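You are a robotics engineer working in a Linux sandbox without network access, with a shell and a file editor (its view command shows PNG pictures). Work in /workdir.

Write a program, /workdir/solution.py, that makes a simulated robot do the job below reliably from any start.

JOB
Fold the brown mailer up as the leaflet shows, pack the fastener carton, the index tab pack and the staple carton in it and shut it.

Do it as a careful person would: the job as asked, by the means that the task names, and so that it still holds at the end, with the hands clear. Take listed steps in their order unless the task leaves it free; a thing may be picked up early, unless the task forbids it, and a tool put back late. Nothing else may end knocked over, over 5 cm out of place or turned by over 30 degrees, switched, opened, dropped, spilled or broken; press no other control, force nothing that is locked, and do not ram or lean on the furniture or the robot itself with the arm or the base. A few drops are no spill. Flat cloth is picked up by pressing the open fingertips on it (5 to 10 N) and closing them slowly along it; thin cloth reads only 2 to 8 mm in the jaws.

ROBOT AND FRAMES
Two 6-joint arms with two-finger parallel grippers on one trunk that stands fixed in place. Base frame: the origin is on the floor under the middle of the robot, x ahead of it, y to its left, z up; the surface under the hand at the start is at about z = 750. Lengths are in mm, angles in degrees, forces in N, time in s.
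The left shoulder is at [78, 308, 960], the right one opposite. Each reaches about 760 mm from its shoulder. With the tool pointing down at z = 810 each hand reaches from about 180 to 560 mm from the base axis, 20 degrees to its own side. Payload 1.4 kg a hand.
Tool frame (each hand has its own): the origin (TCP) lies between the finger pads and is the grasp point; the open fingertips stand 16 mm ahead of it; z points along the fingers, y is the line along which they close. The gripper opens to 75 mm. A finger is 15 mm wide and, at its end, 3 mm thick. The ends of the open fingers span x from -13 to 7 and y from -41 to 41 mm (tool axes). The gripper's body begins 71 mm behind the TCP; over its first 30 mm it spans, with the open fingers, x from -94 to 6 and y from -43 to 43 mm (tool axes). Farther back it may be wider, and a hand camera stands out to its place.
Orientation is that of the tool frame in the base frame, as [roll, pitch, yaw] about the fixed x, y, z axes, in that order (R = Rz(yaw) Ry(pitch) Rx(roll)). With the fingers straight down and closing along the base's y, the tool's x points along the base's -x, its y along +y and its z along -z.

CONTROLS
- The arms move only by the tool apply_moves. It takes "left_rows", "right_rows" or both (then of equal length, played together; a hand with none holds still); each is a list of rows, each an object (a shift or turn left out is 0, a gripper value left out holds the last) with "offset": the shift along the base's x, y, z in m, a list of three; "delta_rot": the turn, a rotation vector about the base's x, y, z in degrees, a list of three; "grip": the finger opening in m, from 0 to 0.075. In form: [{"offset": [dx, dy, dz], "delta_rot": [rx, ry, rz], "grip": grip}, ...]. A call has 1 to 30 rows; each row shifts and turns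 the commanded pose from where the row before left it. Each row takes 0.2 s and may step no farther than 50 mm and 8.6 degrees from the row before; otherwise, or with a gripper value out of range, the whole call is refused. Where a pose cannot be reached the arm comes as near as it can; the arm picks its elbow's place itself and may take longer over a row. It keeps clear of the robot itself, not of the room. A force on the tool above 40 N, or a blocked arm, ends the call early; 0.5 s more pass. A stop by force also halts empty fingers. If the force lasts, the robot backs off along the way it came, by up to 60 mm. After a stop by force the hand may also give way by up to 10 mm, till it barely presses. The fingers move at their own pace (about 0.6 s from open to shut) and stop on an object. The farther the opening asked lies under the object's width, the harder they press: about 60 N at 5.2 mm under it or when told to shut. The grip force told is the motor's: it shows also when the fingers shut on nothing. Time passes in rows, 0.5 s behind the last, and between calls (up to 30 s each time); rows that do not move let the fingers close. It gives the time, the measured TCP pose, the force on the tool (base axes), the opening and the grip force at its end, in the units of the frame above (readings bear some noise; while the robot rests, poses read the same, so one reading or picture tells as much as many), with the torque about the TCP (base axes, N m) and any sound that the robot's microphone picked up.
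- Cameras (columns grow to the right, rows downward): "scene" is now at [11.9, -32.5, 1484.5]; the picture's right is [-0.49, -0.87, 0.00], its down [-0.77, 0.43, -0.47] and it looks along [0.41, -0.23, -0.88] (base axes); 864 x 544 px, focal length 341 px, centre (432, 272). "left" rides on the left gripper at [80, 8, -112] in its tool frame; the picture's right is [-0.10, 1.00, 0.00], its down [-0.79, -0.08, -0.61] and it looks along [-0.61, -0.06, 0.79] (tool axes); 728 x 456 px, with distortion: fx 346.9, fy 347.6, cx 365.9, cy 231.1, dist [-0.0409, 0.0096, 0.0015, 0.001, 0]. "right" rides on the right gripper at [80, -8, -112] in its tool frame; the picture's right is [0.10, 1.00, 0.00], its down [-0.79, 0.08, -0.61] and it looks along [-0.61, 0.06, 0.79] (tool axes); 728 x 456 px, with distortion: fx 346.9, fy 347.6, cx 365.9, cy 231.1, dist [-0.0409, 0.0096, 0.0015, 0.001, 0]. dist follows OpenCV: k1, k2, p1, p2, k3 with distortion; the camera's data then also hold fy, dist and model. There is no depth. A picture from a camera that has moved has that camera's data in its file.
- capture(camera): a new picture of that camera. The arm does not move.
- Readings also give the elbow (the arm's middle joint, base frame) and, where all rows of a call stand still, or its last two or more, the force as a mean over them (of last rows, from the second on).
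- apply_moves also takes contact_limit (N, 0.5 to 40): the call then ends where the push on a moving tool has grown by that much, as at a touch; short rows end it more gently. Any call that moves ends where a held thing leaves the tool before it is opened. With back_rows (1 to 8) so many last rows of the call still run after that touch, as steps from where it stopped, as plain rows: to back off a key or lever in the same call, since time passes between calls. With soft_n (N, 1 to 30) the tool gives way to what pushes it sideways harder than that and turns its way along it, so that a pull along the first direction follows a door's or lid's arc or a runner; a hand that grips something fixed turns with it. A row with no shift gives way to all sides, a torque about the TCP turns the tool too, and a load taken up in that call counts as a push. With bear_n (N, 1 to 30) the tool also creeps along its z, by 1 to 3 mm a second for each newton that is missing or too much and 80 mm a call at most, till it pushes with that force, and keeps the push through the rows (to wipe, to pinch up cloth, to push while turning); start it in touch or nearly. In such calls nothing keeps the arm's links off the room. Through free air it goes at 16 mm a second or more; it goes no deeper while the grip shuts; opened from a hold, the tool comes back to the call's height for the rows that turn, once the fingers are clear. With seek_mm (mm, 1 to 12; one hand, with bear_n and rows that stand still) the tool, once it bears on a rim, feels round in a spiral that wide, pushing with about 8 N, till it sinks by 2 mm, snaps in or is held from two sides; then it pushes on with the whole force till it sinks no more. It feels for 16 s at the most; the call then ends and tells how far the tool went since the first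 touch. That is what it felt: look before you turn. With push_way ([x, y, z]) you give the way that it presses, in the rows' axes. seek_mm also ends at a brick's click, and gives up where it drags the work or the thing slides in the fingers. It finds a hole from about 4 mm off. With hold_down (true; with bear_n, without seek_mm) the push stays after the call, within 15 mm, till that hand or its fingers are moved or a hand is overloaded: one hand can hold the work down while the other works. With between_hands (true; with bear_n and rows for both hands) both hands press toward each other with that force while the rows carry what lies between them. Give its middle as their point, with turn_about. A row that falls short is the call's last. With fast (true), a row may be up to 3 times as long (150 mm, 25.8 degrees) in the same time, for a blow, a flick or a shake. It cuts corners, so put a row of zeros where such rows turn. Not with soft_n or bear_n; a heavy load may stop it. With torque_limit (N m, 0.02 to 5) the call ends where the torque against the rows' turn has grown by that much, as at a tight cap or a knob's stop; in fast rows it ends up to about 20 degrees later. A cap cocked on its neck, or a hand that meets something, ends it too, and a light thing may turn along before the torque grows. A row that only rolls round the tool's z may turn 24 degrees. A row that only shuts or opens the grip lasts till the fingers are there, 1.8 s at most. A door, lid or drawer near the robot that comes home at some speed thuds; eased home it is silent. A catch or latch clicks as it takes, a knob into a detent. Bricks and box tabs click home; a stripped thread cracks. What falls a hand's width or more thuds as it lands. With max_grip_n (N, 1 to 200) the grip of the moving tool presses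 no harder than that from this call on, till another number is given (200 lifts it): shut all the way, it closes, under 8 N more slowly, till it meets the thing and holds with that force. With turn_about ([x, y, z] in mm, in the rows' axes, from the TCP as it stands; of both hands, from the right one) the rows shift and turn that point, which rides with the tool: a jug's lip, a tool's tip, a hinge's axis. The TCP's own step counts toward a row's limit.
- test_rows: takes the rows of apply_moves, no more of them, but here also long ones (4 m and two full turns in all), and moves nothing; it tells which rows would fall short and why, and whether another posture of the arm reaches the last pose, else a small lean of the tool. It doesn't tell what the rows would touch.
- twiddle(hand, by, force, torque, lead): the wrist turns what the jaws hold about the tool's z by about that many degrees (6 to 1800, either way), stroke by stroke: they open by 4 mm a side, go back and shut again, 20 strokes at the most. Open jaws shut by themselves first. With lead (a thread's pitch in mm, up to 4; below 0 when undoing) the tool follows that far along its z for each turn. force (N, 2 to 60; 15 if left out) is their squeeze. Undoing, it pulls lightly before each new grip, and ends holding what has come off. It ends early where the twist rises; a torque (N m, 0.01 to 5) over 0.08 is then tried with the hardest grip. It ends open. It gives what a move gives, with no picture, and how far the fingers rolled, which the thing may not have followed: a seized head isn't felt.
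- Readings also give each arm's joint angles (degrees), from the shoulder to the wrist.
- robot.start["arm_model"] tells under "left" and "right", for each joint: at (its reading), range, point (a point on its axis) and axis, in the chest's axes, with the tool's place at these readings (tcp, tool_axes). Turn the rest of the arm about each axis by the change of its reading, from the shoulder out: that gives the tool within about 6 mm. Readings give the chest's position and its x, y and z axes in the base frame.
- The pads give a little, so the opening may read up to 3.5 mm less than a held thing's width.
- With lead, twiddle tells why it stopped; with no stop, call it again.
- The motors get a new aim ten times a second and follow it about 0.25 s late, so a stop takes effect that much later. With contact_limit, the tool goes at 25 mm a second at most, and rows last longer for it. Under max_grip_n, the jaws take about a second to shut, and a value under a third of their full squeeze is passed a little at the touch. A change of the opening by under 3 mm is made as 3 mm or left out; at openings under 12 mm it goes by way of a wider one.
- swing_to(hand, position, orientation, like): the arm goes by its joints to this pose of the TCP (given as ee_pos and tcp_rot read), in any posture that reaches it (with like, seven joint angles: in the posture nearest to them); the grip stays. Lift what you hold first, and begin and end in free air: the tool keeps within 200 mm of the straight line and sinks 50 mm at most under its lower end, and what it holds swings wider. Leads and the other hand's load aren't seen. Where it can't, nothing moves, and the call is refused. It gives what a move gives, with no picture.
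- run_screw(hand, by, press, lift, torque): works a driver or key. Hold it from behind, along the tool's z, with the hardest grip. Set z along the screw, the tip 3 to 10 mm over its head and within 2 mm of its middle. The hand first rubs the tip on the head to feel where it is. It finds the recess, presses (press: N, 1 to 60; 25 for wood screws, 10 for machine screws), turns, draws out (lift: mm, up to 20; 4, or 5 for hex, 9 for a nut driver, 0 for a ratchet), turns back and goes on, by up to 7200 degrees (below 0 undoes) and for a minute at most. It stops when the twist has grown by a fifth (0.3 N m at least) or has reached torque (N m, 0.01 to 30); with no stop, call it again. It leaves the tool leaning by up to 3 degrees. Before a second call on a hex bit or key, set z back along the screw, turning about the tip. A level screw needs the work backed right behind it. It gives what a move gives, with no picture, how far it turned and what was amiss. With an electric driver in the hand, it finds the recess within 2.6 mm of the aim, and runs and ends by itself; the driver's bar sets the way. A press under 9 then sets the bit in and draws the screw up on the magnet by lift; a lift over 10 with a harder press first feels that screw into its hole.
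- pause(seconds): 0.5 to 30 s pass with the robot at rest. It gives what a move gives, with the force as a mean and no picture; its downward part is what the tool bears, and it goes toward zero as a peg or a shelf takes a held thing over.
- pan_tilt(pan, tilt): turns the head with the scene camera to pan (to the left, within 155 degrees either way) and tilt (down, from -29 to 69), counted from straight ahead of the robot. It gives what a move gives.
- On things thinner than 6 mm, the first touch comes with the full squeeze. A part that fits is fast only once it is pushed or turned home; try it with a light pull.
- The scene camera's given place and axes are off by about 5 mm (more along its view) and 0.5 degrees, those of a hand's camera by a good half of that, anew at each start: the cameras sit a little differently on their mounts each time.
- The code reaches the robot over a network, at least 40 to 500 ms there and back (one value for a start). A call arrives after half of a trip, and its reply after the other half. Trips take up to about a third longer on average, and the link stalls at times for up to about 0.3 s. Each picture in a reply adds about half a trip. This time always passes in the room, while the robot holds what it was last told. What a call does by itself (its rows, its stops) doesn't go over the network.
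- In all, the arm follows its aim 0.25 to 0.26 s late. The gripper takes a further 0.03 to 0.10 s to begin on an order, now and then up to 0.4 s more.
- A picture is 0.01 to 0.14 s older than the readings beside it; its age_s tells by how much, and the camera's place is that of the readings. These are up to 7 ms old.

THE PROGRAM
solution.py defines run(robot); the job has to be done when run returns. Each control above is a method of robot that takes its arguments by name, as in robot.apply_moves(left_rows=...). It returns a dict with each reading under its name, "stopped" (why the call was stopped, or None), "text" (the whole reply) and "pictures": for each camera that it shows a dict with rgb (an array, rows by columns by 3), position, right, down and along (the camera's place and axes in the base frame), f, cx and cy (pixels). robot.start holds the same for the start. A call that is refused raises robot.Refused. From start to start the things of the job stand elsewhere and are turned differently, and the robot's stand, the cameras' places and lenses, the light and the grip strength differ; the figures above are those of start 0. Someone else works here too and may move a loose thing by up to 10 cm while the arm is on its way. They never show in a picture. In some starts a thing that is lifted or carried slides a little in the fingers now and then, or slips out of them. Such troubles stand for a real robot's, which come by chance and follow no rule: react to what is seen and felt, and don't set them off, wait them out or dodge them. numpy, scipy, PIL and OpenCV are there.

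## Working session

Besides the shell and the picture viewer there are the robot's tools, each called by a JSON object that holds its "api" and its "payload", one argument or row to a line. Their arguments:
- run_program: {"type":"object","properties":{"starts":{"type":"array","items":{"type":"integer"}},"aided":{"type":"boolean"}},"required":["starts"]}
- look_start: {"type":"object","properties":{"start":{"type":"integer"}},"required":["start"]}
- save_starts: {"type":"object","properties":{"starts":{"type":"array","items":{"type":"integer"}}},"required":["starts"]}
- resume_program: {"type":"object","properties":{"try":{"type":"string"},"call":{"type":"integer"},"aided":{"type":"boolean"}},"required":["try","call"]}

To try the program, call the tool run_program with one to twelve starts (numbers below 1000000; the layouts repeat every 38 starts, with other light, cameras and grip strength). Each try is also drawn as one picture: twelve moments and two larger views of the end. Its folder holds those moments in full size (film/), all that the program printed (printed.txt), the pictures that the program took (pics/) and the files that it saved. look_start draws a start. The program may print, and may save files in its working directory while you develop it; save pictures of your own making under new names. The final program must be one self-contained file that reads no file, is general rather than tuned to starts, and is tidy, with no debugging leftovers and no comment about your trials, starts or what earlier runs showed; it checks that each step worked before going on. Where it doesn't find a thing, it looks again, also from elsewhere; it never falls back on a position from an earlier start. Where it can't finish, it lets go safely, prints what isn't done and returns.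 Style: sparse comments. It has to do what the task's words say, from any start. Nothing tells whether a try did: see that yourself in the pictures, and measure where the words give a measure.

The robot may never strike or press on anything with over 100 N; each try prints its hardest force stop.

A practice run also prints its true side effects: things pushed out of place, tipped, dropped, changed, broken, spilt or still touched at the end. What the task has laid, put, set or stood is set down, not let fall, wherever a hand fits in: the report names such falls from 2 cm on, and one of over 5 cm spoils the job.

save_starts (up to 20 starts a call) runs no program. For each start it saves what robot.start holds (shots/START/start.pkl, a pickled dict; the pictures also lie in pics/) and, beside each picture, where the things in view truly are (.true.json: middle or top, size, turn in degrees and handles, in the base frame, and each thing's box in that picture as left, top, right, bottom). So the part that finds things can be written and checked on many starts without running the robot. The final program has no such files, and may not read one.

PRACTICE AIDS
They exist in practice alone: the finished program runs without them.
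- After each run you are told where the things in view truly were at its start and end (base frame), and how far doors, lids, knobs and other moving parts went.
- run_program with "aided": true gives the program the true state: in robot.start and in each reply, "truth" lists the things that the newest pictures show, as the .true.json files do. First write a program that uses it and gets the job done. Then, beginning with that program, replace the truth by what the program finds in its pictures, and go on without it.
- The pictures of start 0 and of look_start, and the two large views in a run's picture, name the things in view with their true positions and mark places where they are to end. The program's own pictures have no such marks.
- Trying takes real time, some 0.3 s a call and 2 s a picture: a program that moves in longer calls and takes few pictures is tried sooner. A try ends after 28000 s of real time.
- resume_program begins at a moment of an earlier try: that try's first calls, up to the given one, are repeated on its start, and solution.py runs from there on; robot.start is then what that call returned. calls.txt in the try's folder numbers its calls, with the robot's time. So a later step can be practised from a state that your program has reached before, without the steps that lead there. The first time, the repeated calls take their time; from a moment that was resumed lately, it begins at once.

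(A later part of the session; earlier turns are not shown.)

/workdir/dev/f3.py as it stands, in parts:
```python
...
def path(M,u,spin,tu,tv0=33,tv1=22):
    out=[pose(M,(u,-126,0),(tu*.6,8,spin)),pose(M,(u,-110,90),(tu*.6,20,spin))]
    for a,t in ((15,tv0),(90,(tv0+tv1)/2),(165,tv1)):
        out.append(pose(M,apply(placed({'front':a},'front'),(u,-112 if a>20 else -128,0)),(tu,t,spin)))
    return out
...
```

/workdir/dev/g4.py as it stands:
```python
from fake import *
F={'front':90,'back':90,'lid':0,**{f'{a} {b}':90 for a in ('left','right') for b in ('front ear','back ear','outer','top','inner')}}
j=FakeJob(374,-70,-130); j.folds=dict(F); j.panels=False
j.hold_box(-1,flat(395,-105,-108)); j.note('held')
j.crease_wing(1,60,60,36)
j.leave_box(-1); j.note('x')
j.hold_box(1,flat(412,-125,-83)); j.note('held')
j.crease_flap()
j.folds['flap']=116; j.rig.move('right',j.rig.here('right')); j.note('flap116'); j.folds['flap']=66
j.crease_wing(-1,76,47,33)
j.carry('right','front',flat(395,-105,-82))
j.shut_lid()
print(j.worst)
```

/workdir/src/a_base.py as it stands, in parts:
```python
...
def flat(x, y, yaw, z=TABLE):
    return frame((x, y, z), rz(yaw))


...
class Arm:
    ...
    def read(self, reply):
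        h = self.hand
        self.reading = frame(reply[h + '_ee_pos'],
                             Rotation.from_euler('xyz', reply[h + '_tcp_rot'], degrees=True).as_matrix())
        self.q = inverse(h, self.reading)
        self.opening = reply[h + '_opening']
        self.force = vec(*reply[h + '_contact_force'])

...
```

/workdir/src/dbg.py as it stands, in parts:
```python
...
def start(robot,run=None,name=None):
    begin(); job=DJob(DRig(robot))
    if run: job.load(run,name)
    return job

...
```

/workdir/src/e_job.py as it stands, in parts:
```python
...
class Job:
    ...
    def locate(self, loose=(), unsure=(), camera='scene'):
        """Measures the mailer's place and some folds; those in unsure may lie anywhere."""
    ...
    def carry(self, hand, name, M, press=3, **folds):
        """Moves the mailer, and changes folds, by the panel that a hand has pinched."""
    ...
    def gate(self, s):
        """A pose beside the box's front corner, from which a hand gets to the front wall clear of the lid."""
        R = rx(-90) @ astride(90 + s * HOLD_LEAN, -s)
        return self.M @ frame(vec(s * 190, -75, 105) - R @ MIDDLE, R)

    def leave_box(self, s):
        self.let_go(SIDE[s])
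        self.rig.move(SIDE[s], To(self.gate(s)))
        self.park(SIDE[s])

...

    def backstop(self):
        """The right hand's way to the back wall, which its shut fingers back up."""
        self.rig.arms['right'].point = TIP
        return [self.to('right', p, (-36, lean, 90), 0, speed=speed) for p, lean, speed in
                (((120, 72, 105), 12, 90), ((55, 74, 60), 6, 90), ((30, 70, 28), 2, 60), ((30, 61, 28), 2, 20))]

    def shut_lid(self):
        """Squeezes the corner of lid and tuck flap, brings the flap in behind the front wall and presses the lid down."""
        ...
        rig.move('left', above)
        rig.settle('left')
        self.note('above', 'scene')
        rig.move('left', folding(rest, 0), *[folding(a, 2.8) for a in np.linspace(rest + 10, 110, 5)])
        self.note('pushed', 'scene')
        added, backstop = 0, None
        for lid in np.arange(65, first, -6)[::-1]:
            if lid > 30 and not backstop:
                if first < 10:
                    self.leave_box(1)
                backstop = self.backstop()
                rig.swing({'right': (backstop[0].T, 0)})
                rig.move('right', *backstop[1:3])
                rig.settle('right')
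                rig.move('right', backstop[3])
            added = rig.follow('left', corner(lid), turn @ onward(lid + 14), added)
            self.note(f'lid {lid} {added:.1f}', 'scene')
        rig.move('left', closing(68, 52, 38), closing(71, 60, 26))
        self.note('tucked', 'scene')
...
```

```bash
cd /workdir; python - <<'E'
s=open('src/e_job.py').read()
s=s.replace('''                if first < 10:
                    self.leave_box(1)
                backstop''','''                backstop''')
s=s.replace("vec(s * 190, -75, 105)","vec(s * 150, -80, 105)")
open('src/e_job.py','w').write(s)
E
cat > solution.py <<'E'
import sys; sys.path.insert(0,'/workdir/src')
from dbg import *
import e_job
def run(robot):
    job=start(robot,'052_start38','wing2'); rig=job.rig; rig.watch=('lid','tuck flap'); job.forces=False; job.errors=True
    job.carry('right','front',flat(395,-105,-82))
    job.leave_box(1)
    job.locate(('lid','flap'))
    job.shut_lid()
    job.folds.update(lid=90,flap=90); job.locate(('lid',))
E
cd dev; sed -i "s/^j.shut_lid()/j.leave_box(1); j.note('left'); j.shut_lid()/" g4.py; python g4.py | tail -1
```

```text
{'hh': (30, 'lid 35 0.0', '@25/28'), 'lJ': (7, 'flap', 'j4'), 'lroom': (22, 'pinched front', ''), 'llid': (-1, 'shut', ''), 'llink': (29, 'x', ''), 'ltab': (46, 'wing', ''), 'rJ': (8, 'left', 'j6'), 'rroom': (40, 'pinched front', ''), 'rlid': (-1, 'lid 35 0.0', ''), 'rlink': (18, 'left', ''), 'rtab': (47, 'lid 35 0.0', '')}
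```

{"api": "resume_program", "payload": {
  "try": "052_start38",
  "call": 450,
  "aided": true
}}

```text
start 38: the program ran to its end; ended at 1080 s after 54 calls; force stops 0; side effects: none; picture: runs/057_start38/film.png
truly, at the start (base frame, mm): brown mailer middle [455.0, -299.0, 751.0], turned -12.0 degrees; fastener carton middle [379.0, 147.0, 766.0], turned -94.0 degrees; brown mailer inside top [456.0, -295.0, 753.0], turned -12.0 degrees; index tab pack middle [464.0, 147.0, 766.0], turned -90.0 degrees; staple carton middle [549.0, 147.0, 766.0], turned -87.0 degrees; brown mailer left outer wall middle [330.0, -272.0, 751.0], turned to -0.0 degrees (shut 90.0, open 0.0); brown mailer left wall top middle [293.0, -264.0, 751.0], turned to -0.0 degrees (shut 90.0, open 0.0); brown mailer left back ear middle [362.0, -186.0, 751.0], turned to 0.0 degrees (shut 90.0, open 0.0); brown mailer left inner wall middle [257.0, -255.0, 751.0], turned to -0.0 degrees (shut 90.0, open 0.0); brown mailer left front ear middle [323.0, -363.0, 751.0], turned to -0.0 degrees (shut 90.0, open 0.0); brown mailer left lid wing middle [390.0, -98.0, 751.0], turned to 0.0 degrees (shut 90.0, open 0.0); brown mailer back wall middle [475.0, -209.0, 751.0], turned to -0.0 degrees (shut 90.0, open 0.0); brown mailer front wall middle [435.0, -389.0, 751.0], turned to 0.0 degrees (shut 90.0, open 0.0); brown mailer lid middle [495.0, -121.0, 751.0], turned to 0.0 degrees (shut 90.0, open 0.0); brown mailer right back ear middle [588.0, -236.0, 751.0], turned to 0.0 degrees (shut 90.0, open 0.0); brown mailer right outer wall middle [580.0, -327.0, 751.0], turned to -0.0 degrees (shut 90.0, open 0.0)
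truly, at the end (base frame, mm): brown mailer middle [410.0, -102.0, 751.0], turned -81.0 degrees; brown mailer right front ear middle [392.0, -196.0, 785.0], turned to 89.5 degrees (shut 90.0, open 0.0); brown mailer right wall top middle [424.0, -192.0, 821.0], turned to 88.5 degrees (shut 90.0, open 0.0); brown mailer right outer wall middle [425.0, -195.0, 786.0], turned to 89.6 degrees (shut 90.0, open 0.0); brown mailer right inner wall middle [424.0, -188.0, 787.0], turned to 90.9 degrees (shut 90.0, open 0.0); brown mailer front wall middle [353.0, -111.0, 786.0], turned to 89.3 degrees (shut 90.0, open 0.0); brown mailer lid middle [411.0, -102.0, 818.0], turned to 91.3 degrees (shut 90.0, open 0.0); cleaning drawer middle [413.0, -650.0, 637.0], slid to 0.0 (shut 0.0, open 270.0); goods board middle [464.0, 147.0, 754.0], turned -90.0 degrees; brown mailer back wall middle [467.0, -94.0, 786.0], turned to 91.1 degrees (shut 90.0, open 0.0)
truly, parts that move: brown mailer left outer wall turns from 90 (shut) to 0 (open) degrees: -0 at the start, -0 to 89.6 on the way, 89.6 at the end; brown mailer left wall top turns from 90 (shut) to 0 (open) degrees: -0 at the start, -0 to 88.5 on the way, 88.5 at the end; brown mailer left back ear turns from 90 (shut) to 0 (open) degrees: 0 at the start, 0 to 89.5 on the way, 89.5 at the end; brown mailer left inner wall turns from 90 (shut) to 0 (open) degrees: -0 at the start, -0 to 90.9 on the way, 90.9 at the end; brown mailer left front ear turns from 90 (shut) to 0 (open) degrees: -0 at the start, -0 to -0 on the way, -0 at the end; brown mailer left lid wing turns from 90 (shut) to 0 (open) degrees: 0 at the start, 0 to 95.4 on the way, 95.2 at the end; brown mailer back wall turns from 90 (shut) to 0 (open) degrees: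 -0 at the start, -0 to 91.1 on the way, 91.1 at the end; brown mailer front wall turns from 90 (shut) to 0 (open) degrees: 0 at the start, 0 to 89.8 on the way, 89.3 at the end
```

```bash
cd /workdir; dev/o 60 | sed 's/ lw=....//; s/ rw=....//; s/ R\(\[[^]]*\]\).*/ R\1/'
```

```text
#456 1011s located [ 399.4 -105.5] -82.5 lid=-0.7(11/25) flap=65.7(79/82) [277 526]: M=409,-101,751 -81 t0 L=-1.0 T=66.6 
#462 1025s above: M=409,-101,751 -81 t0 L=-1.0 T=66.6 
#464 1028s pushed: M=409,-101,751 -81 t0 L=2.8 T=111.1  L[ -2.9  52.7 157.5]o70 e[-2.9  1.1 -1.5] p[-0.   1.6 -2.3]
#466 1030s lid 5.0 -0.7: M=414,-102,751 -81 t0 L=14.4 T=114.6  L[ -3.5  21.8 146.5]o45 e[ -3.5 -10.7  -9.9] p[ 0.  -0.6 -5. ]
#468 1032s lid 11.0 -1.2: M=414,-102,751 -81 t0 L=18.7 T=114.7  L[ -4.1  16.  143.5]o45 e[-4.1 -7.6 -9.7] p[-0.   0.5 -4.7]
#470 1034s lid 17.0 -1.4: M=414,-102,751 -81 t0 L=19.8 T=114.7  L[ -5.   13.6 143.1]o45 e[-5.  -1.5 -6. ] p[-0.   1.7 -4.2]
#472 1036s lid 23.0 -1.3: M=414,-102,751 -81 t0 L=21.7 T=114.7  L[ -5.1  10.2 142.1]o45 e[-5.1  3.1 -2.1] p[-0.   2.5 -3.8]
#474 1038s lid 29.0 -1.2: M=414,-102,751 -81 t0 L=25.6 T=114.7  L[ -5.2   4.5 138.8]o45 e[-5.2  4.8  0.4] p[-0.   2.7 -3.3]
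#482 1051s lid 35.0 -1.0: M=414,-102,751 -81 t0 L=31.0 T=114.7  L[ -5.   -1.9 133.3]o45 e[-5.   5.2  1.5] p[-0.   2.7 -2.9] R[30.1 67.3 23.6]
#484 1053s lid 41.0 -0.8: M=414,-102,751 -81 t0 L=37.0 T=114.7  L[ -5.1  -8.6 126.6]o45 e[-5.1  4.6  2. ] p[-0.   2.5 -2.6] R[30.2 67.2 23.5]
#486 1055s lid 47.0 -0.7: M=415,-102,751 -82 t0 L=44.9 T=114.7  L[ -4.9 -14.7 115.3]o45 e[-4.9  3.7 -1.5] p[-0.   2.4 -2.3] R[30.4 67.3 23.3]
#488 1056s lid 53.0 -0.8: M=415,-102,751 -82 t0 L=51.5 T=114.7  L[ -5.  -19.1 106. ]o45 e[-5.   3.7 -2.5] p[-0.   2.4 -2. ] R[30.4 67.4 23.3]
#490 1058s lid 59.0 -0.8: M=415,-102,751 -82 t0 L=57.7 T=114.7  L[ -5.5 -22.   97.4]o45 e[-5.5  4.3 -2.3] p[-0.   2.6 -1.7] R[30.7 67.5 23.2]
#492 1060s lid 65.0 -0.9: M=415,-102,751 -82 t0 L=63.6 T=114.7  L[ -5.3 -24.7  88.9]o45 e[-5.3  4.2 -1.9] p[-0.   2.8 -1.3] R[30.7 67.5 23.2]
#494 1063s tucked: M=412,-103,751 -81 t0 L=61.7 T=106.0  L[  0.8 -44.7  96.3]o60 e[0.8 6.9 7.3] p[ 0.  -0.7 -2.2] R[30.7 67.3 23.1]
#496 1065s down: M=410,-102,751 -81 t0 L=91.3 T=88.4  L[ -4.9 -59.3  57.7]o60 e[-4.9 -0.7 -6.9] p[-0.  -0.  -2.3] R[30.5 67.1 23.2]
#498 1067s pressed: M=410,-102,751 -81 t0 L=91.3  L[ -5.  -59.4  56.3]o60 e[-5.  -0.8 -8.4] p[ 0.  0. -5.] R[30.4 67.  23.3]
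#503 1079s shut: M=410,-102,751 -81 t0 L=91.3 
#504 1079s located [ 400.6 -107.2] -82.7 lid=97.1(68/76) [190 297]: M=410,-102,751 -81 t0 L=91.3 
```

```bash
cd /workdir; for r in 030 038 040 041 047; do echo "--- $r"; tail -n +4 runs/${r}_*/solution.py; done; cat runs/047_start38/out.txt | cut -c1-230; cat dev/o dev/o2
```

```text
--- 030
    job=start(robot); job.park(*HANDS); job.place_blank(); job.note('placed','scene'); job.save('placed')
    job.crease_front_wall(); job.rise(*HANDS); job.park(*HANDS); job.note('done','scene'); job.save('front')
--- 038
    job=start(robot,'030_start38','placed'); job.home=(388,-232)
    c=job.rig.look('scene').colour_at(apply(job.M,BLANK_FACE)); job.colours={'scene':c}
    job.crease_front_wall(); job.save('front'); job.crease_ears(); job.note('done','scene'); job.save('ears')
    job.raise_back_wall(); job.save('back'); job.roll_side(-1); job.save('left')
--- 040
    job=start(robot,'038_start38','front')
    job.crease_ears(); job.note('done','scene'); job.save('ears')
    job.raise_back_wall(); job.save('back'); job.roll_side(-1); job.save('left')
--- 041
    job=start(robot,'040_start38','back')
    job.ease_back_wall(); job.save('back'); job.roll_side(-1); job.save('left')
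--- 047
    job=start(robot,'041_start38','back'); rig=job.rig; job.forces=True; rig.clicks=0; rig.squeeze=200
    job.roll_side(-1); job.take_wall(-1)
    job.let_go('right'); job.park('right')
    job.folds.update({'right back ear':95})
    job.locate(('back','front','right back ear','right front ear'))
    job.carry('left','left outer',flat(400,-105,SIDE_YAW)); job.press('left',8)
    job.locate(('back','front','right back ear','right front ear'))
    job.save('left')
    job.roll_side(1); job.take_wall(1)
    job.save('right')
#224 539s tilted: M=411,-230,758 -89 t4 F=91.4 B=88.4 rfe=95.6 rbe=96.7 ro=4.3 L=-1.2  L[-255.2   -1.7   12.8]o0 F[ 2.2  3.  -2.3] R[90.2 32.6 40.7]o2 F[-0.7 -0.4  0.4]
#227 544s wedged: M=411,-232,751 -89 t0 F=91.4 B=88.6 rfe=95.6 rbe=96.9 lo=5.2 ro=0.7 lt=2.7 li=2.3 L=-1.2  L[-233.1    1.4   -0.2]o0 F[-3.4 -3.1  0.4] R[87.4 32.3 38.6]o2 F[3.2 0.2 7.1]
#230 553s upright: M=409,-232,751 -88 t0 B=88.8 rfe=95.6 lbe=94.5 rbe=97.7 lo=90.4 ro=0.5 lt=6.6 li=5.3 L=-1.2  L[-86.6   1.7 114.6]o0 F[-6.  -2.5  0.3] R[87.2 32.3 38.5]o2 F[2.7 0.4 7.1]
#232 555s rolled: M=409,-233,751 -88 t0 B=88.8 rfe=95.6 rbe=98.3 lo=90.4 ro=0.5 lt=30.2 li=14.0 L=-1.2  L[-69.8  -3.3 102.1]o20 F[-1.7 -0.7  3.8] R[87.2 32.2 38.5]o2 F[3.1 2.1 5.3]
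#234 557s rolled: M=409,-233,751 -88 t0 F=91.4 B=88.8 rfe=95.6 rbe=98.3 lo=90.4 ro=0.5 lt=56.0 li=12.8 L=-1.2  L[-76.7   0.3  77.2]o62 F[-2.8 -3.   2.1] R[87.2 32.2 38.5]o2 F[ 2.  -0.   6.2]
#236 559s rolled: M=409,-233,751 -88 t0 F=91.2 B=88.9 rfe=95.6 rbe=98.3 lo=84.0 ro=0.5 lt=86.7 li=23.5 L=-1.2  L[-80.7  -1.2  53. ]o57 F[-4.7 -3.7  2.4] R[87.2 32.2 38.5]o2 F[1.8 0.3 5.7]
#238 561s rolled: M=409,-233,751 -88 t0 F=91.2 B=88.8 rfe=95.6 rbe=98.3 lo=84.9 ro=0.5 lt=78.2 li=42.9 L=-1.2  L[-79.2   2.   50.1]o46 F[-4.2 -3.   4. ] R[87.1 32.2 38.4]o2 F[ 1.5 -0.7  6.1]
#240 564s deep: M=409,-233,751 -88 t0 F=91.1 B=88.8 rfe=95.6 rbe=98.3 lo=89.3 ro=0.5 lt=98.0 li=54.3 L=-1.2  L[-77.    1.7  17. ]o38 F[-6.6 -2.2  3. ] R[87.  32.2 38.4]o2 F[ 2.6 -0.2  6.1]
   !! 241 stopped in row 7 (left hand): the held thing left the tool; the commanded pose is now the measured one
#243 569s closed: M=409,-234,751 -88 t0 F=91.1 B=88.7 rfe=95.5 rbe=98.7 lo=89.8 ro=0.4 li=103.0 L=-1.1  L[-89.2  -0.5   9.8]o10 F[ 2.6  1.6 -0.9] R[87.6 32.3 38.8]o2 F[3.2 0.7 5.1]
#245 571s squeezed: M=409,-233,752 -88 t0 F=91.1 B=88.7 rfe=95.5 rbe=98.6 lo=89.8 ro=0.4 L=-1.1  L[-89.6  -0.3   9.8]o9 F[4.4 1.4 0.3] R[87.5 32.2 38.7]o2 F[ 1.3 -0.1  7.6]
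   !! 247 heard: click, click
#249 578s pressed 2: M=409,-233,752 -88 t0 F=91.1 B=88.7 rfe=95.5 rbe=98.5 lo=90.4 ro=0.4 L=-1.1  L[-90.2 -44.9  73.8]o19 F[ 0.3 -1.3 19.5] R[87.6 32.1 38.6]o2 F[1.6 2.5 3.1]
#253 584s wall: M=409,-233,752 -88 t0 F=91.1 B=88.8 rfe=95.5 rbe=98.7 lo=89.6 ro=0.4 L=-1.1  L[-89.2   5.7  26.5]o9 F[-0.1 -0.7  0.8] R[87.4 32.1 38.6]o2 F[ 1.3 -0.6  7.9]
#257 593s located [ 399.4 -236. ] -89.5 back=89.4(16/46) front=88.8(80/99) right back ear=90.0(12/37) right front ear=96.3(22/23) [284 551]: M=408,-234,753 -88 t0 F=91.0 B=88.8 rfe=95.5 rbe=93.6 lo=89.7 ro=0.4 L=-1.1  L[-90.6   6.
#260 598s located [ 399.1 -115.1] -92.7 back=89.0(29/63) front=88.9(83/99) right back ear=88.3(13/33) right front ear=95.8(17/25) [285 489]: M=405,-114,756 -93 t3 F=91.0 B=88.8 rfe=95.5 rbe=93.6 lo=89.7 ro=0.3 lt=90.1 L=-1.1  L[-9
== checkpoint left at call 260
#266 607s tilted: M=406,-112,762 -93 t7 F=91.0 B=88.8 rbe=93.6 lo=89.7 ro=0.3 lt=90.1 li=90.3 L=-1.1  L[-94.7   4.6  23.5]o9 F[3.7 1.5 3. ] R[255.9   0.7  14.3]o0 F[ 1.3 -0.3 -1. ]
#269 612s wedged: M=406,-112,756 -93 t3 F=91.0 B=88.8 rfe=95.5 rbe=93.6 lo=90.0 ro=5.6 lt=90.2 rt=2.8 li=90.3 ri=2.4 L=-1.1  L[-91.3   3.5  22.3]o9 F[-2.8 -1.8  8.1] R[228.9  -3.    1.9]o0 F[ 2.6  2.7 -1.3]
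#272 621s upright: M=405,-111,755 -93 t2 F=91.0 B=88.8 rfe=95.5 rbe=93.6 lo=90.0 ro=90.4 lt=90.3 rt=5.6 ri=4.9 L=-1.1  L[-91.7   3.3  22.3]o9 F[-1.4 -0.8  8.6] R[ 87.   -0.6 116.6]o0 F[ 1.9  0.2 -1.8]
#274 623s rolled: M=405,-111,754 -93 t1 F=91.0 B=88.8 rfe=95.5 rbe=93.6 lo=89.6 ro=90.4 lt=89.9 rt=35.6 ri=13.6 L=-1.1  L[-91.8   3.2  22.3]o9 F[0.1 0.  7.4] R[72.5 -3.1 99.7]o20 F[0.7 0.2 5.1]
#276 625s rolled: M=404,-110,753 -93 t1 F=91.0 B=88.8 rfe=95.5 rbe=93.6 lo=89.6 ro=90.4 lt=89.9 rt=63.2 ri=12.7 L=-1.1  L[-91.9   3.2  22.3]o9 F[-0.4 -0.7  8.1] R[80.3 -1.6 75.5]o62 F[-0.2  1.5  4. ]
#278 627s rolled: M=404,-110,753 -93 t1 F=91.0 B=88.8 rfe=95.4 rbe=93.6 lo=89.6 ro=88.5 lt=89.9 rt=98.3 ri=13.5 L=-1.1  L[-91.9   3.2  22.3]o9 F[-0.3 -0.1  7.6] R[78.9 -4.5 53.2]o56 F[-0.2 -0.8  3.5]
#280 629s rolled: M=404,-110,753 -93 t1 F=91.0 B=88.8 rfe=92.8 rbe=91.5 lo=89.6 ro=88.7 lt=89.8 rt=98.1 ri=31.8 L=-1.1  L[-92.    3.2  22.3]o9 F[-1.  -0.8  8.8] R[77.  -3.1 43.2]o46 F[-0.3 -1.7  2.4]
#282 632s deep: M=404,-109,752 -93 t0 F=91.0 B=88.8 rfe=90.3 rbe=90.2 ro=89.1 lt=89.9 rt=97.9 ri=58.4 L=-1.1  L[-93.    3.4  22.5]o9 F[-0.8 -0.8  8.3] R[78.3 -3.1 11.3]o37 F[ 2.  -1.8  2.3]
#284 635s closed: M=405,-107,752 -93 t0 F=91.0 B=88.8 rfe=89.6 rbe=89.6 ro=89.9 lt=90.4 rt=69.2 ri=109.6 L=-1.1  L[-95.1   3.6  22.7]o9 F[-1.2 -0.7 10.1] R[88.8 -1.2 12.7]o9 F[-3.4  2.5 -2.7]
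#286 642s squeezed: M=405,-107,752 -93 t0 F=90.9 B=88.2 rfe=89.6 rbe=89.5 ro=89.9 lt=90.4 rt=73.2 ri=107.0 L=-0.8  L[-95.    3.7  22.7]o9 F[-1.4 -1.7  8.4] R[89.  -1.2 13.6]o9 F[-3.1  2.6  0. ]
   !! 288 heard: click, click
#290 648s pressed 2: M=405,-107,751 -93 t0 F=90.9 B=88.7 rfe=90.0 rbe=90.0 ro=90.3 lt=90.2 rt=90.2 ri=90.2 L=-0.8  L[-94.9   4.   22.5]o9 F[0.4 1.  7. ] R[ 87.8 -46.   76.1]o18 F[ 0.6 -6.4 26.7]
#294 655s wall: M=405,-107,752 -93 t0 F=90.8 B=89.0 rfe=89.5 rbe=89.5 ro=89.8 lt=90.4 rt=90.0 ri=90.5 L=-0.8  L[-95.3   3.9  22.6]o9 F[-0.5 -0.7  9.8] R[88.4  7.1 27. ]o9 F[-0.4  0.4  0. ]
== checkpoint right at call 294
#!/bin/bash
d=$(ls -d /workdir/runs/* | tail -1)
tail -n ${1:-200} $d/out.txt | cut -c1-${W:-230}
grep -A30 Traceback $d/printed.txt | grep -v '^    \|runpy\|robot_link\|d_rig' | tail -4
#!/bin/bash
W=${W:-330} /workdir/dev/o ${1:-60} | sed -E 's/ (F|B|lfe|rfe|lbe|rbe|lo|ro|lt|rt|li|ri)=(89|90)\.[0-9]//g'
```

```bash
cd /workdir; ls; wc -l src/*.py; cat src/a_base.py
```

```text
dev
old
pics
runs
shots
solution.py
src
start0
  232 src/a_base.py
   75 src/b_box.py
  389 src/c_cam.py
  198 src/d_rig.py
   96 src/dbg.py
  709 src/e_job.py
 1699 total
import re

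import numpy as np
import cv2
from scipy.optimize import least_squares
from scipy.spatial.transform import Rotation

HANDS = ('left', 'right')
TABLE = 750.0
CARD = 2.7


class Trouble(Exception):
    """A step did not work."""


# ---------------------------------------------------------------- geometry

def vec(*a):
    return np.array(a, float)


def unit(v):
    return np.asarray(v, float) / np.linalg.norm(v)


def sind(a):
    return np.sin(np.radians(a))


def cosd(a):
    return np.cos(np.radians(a))


def wrap(a):
    return (a + 180) % 360 - 180


def rx(a):
    c, s = cosd(a), sind(a)
    return np.array([[1, 0, 0], [0, c, -s], [0, s, c]])


def ry(a):
    c, s = cosd(a), sind(a)
    return np.array([[c, 0, s], [0, 1, 0], [-s, 0, c]])


def rz(a):
    c, s = cosd(a), sind(a)
    return np.array([[c, -s, 0], [s, c, 0], [0, 0, 1]])


def to_rotvec(R):
    return Rotation.from_matrix(R).as_rotvec(degrees=True)


def from_rotvec(w):
    return Rotation.from_rotvec(w, degrees=True).as_matrix()


def frame(p=(0, 0, 0), R=np.eye(3)):
    T = np.eye(4)
    T[:3, :3], T[:3, 3] = R, p
    return T


def inv(T):
    return frame(-T[:3, :3].T @ T[:3, 3], T[:3, :3].T)


def apply(T, P):
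    return np.asarray(P, float) @ T[:3, :3].T + T[:3, 3]


def flat(x, y, yaw, z=TABLE):
    return frame((x, y, z), rz(yaw))


def yaw_of(T):
    return np.degrees(np.arctan2(T[1, 0], T[0, 0]))


def gap(A, B):
    """Distance (mm) and angle (degrees) between two frames."""
    c = (np.trace(A[:3, :3].T @ B[:3, :3]) - 1) / 2
    return np.linalg.norm(A[:3, 3] - B[:3, 3]), np.degrees(np.arccos(np.clip(c, -1, 1)))


def blend(A, B, t, about=(0, 0, 0)):
    R = from_rotvec(t * to_rotvec(B[:3, :3] @ A[:3, :3].T)) @ A[:3, :3]
    return frame((1 - t) * apply(A, about) + t * apply(B, about) - R @ vec(*about), R)


def shifted(T, d):
    return frame(T[:3, 3] + d, T[:3, :3])


# ---------------------------------------------------------------- arm and hand

LIMITS = np.array([[-148, 173], [-88, 118], [24, 175], [-88, 88], [2, 178], [-118, 118]], float)
STIFFNESS = vec(80, 80, 80, 10, 10, 10)
MIRROR = np.diag([1., -1, 1, 1])
SHOULDER = vec(60, -300, 960)
FLANGE = np.array([[0, 0, 1.], [0, 1, 0], [-1, 0, 0]])
DOWN = np.diag([-1., 1, -1])
TIP = vec(6, 0, 16)
# Sections of a finger: z, x of its back edge, thickness. Its straight edge lies at x = 6.5.
FIN = [(16, -3, 3), (3, -16, 5), (-13, -32, 7.5), (-26, -45, 13), (-37, -60, 17.5), (-45, -94, 21),
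       (-53, -94, 24), (-70, -94, 24)]


def forward(hand, q):
    R = rz(q[0])
    p = SHOULDER + R @ vec(20, 0, 0)
    for turn, link in ((q[1], (0, 0, 264)), (q[2] - 90, (245, 0, 60)), (q[3], (74, 0, 0))):
        R = R @ ry(turn)
        p = p + R @ vec(*link)
    R = R @ rz(90 - q[4]) @ rx(q[5])
    T = frame(p + R @ vec(166.3, 0, -44), R @ FLANGE)
    return MIRROR @ T @ MIRROR if hand == 'left' else T


def inverse(hand, T):
    """Joint angles for a tool pose; out of reach, the elbow's angle comes out under its limit."""
    if hand == 'left':
        T = MIRROR @ T @ MIRROR
    R = T[:3, :3]
    w = T[:3, 3] - 166.3 * R[:, 2] - 44 * R[:, 0] - SHOULDER
    q1 = np.degrees(np.arctan2(w[1], w[0]))
    M = rz(-q1) @ R @ FLANGE.T
    q5 = np.degrees(np.arccos(np.clip(M[1, 0], -1, 1)))
    pitch = np.degrees(np.arctan2(-M[2, 0], M[0, 0]))
    N = rz(q5 - 90) @ ry(-pitch) @ M
    q6 = np.degrees(np.arctan2(N[2, 1], N[1, 1]))
    x, z = np.hypot(w[0], w[1]) - 20 - 74 * cosd(pitch), w[2] + 74 * sind(pitch)
    fore = np.hypot(245, 60)
    c = (x * x + z * z - 264 ** 2 - fore ** 2) / (2 * 264 * fore)
    bend = np.arccos(np.clip(c, -1, 1))
    q2 = np.degrees(np.arctan2(x, z) - np.arctan2(fore * np.sin(bend), 264 + fore * np.cos(bend)))
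    q3 = np.degrees(bend + np.arctan2(60, 245)) - 100 * max(c - 1, 0)
    return vec(q1, q2, q3, wrap(pitch - q2 - q3 + 90), q5, q6)


def levers(hand, q, point):
    """How far a point of the tool goes for a radian of each joint."""
    p = apply(forward(hand, q), point)
    return np.array([apply(forward(hand, q + e), point) - p for e in .01 * np.eye(6)]) / np.radians(.01)


def give(hand, q, force, point):
    """How far the soft joints' commands must lie off for a point of the tool to push with a force."""
    return np.degrees(levers(hand, q, point) @ force / 1000 / STIFFNESS) if np.any(force) else np.zeros(6)


def slack(q):
    return min((q - LIMITS[:, 0]).min(), (LIMITS[:, 1] - q).min())


def camera_mount(hand):
    s = 1 if hand == 'left' else -1
    along, right = unit((-80, -8 * s, 104)), unit((-8 * s, 80, 0))
    return frame((80, 7.85 * s, -111), np.c_[right, np.cross(along, right), along])


def hand_solids(opening):
    solids = []
    for s in (1, -1):
        rings = [np.array([(x, s * (opening / 2 + y), z) for x in (back, 6.5) for y in (0, thick)])
                 for z, back, thick in FIN]
        solids += [np.vstack(pair) for pair in zip(rings, rings[1:])]
    return solids + [np.array([(x, y, z) for x in (-94, 6) for y in (-43, 43) for z in (-65, -85)], float)]


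def heading(hand, p):
    return np.degrees(np.arctan2(p[1] - (300 if hand == 'left' else -300), p[0] - 60))


def leaning(hand, p, lean=0, roll=0, point=(0, 0, 0)):
    """A point of the tool at p, the fingers leant away from the shoulder and rolled about their own axis."""
    R = rz(heading(hand, p)) @ ry(-lean) @ DOWN @ rz(roll)
    return frame(p - R @ vec(*point), R)


def stance(tu, tv, spin):
    """Fingers down with their sloping backs toward the azimuth spin, then tipped toward (tu, tv), in degrees."""
    return from_rotvec((tv, -tu, 0)) @ rz(spin) @ DOWN


class Arm:
    """What is known of one arm: its joints' offsets, play and friction, and its camera's seat."""
    PLAY = vec(.3, .05, 0, .1, .18, .08)

    def __init__(self, hand, reply):
        self.hand = hand
        self.offset = np.zeros(6)
        self.mount = camera_mount(hand)
        self.lag = {1: vec(.5, .9, 1.1, 1.3, 1., .9), -1: vec(.55, 1.9, 1.2, 1.3, 1.1, 1.)}
        self.way = np.zeros(6)
        self.read(reply)
        self.stay()
        self.grip = self.opening
        self.point = vec(2, 0, 16)

    def stay(self):
        self.command, self.aim, self.push = self.reading, self.q.copy(), np.zeros(3)

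    def read(self, reply):
        h = self.hand
        self.reading = frame(reply[h + '_ee_pos'],
                             Rotation.from_euler('xyz', reply[h + '_tcp_rot'], degrees=True).as_matrix())
        self.q = inverse(h, self.reading)
        self.opening = reply[h + '_opening']
        self.force = vec(*reply[h + '_contact_force'])

    def true_joints(self, q):
        return q + self.offset - self.PLAY * self.way

    @property
    def pose(self):
        return forward(self.hand, self.true_joints(self.q))

    @property
    def goal(self):
        return forward(self.hand, self.aim + self.offset)

    def joints_for(self, T):
        return inverse(self.hand, T) - self.offset

    def lead(self, way):
        """How far each joint's command has to run ahead of it."""
        return way * (np.where(way > 0, self.lag[1], self.lag[-1]) + self.PLAY)
```

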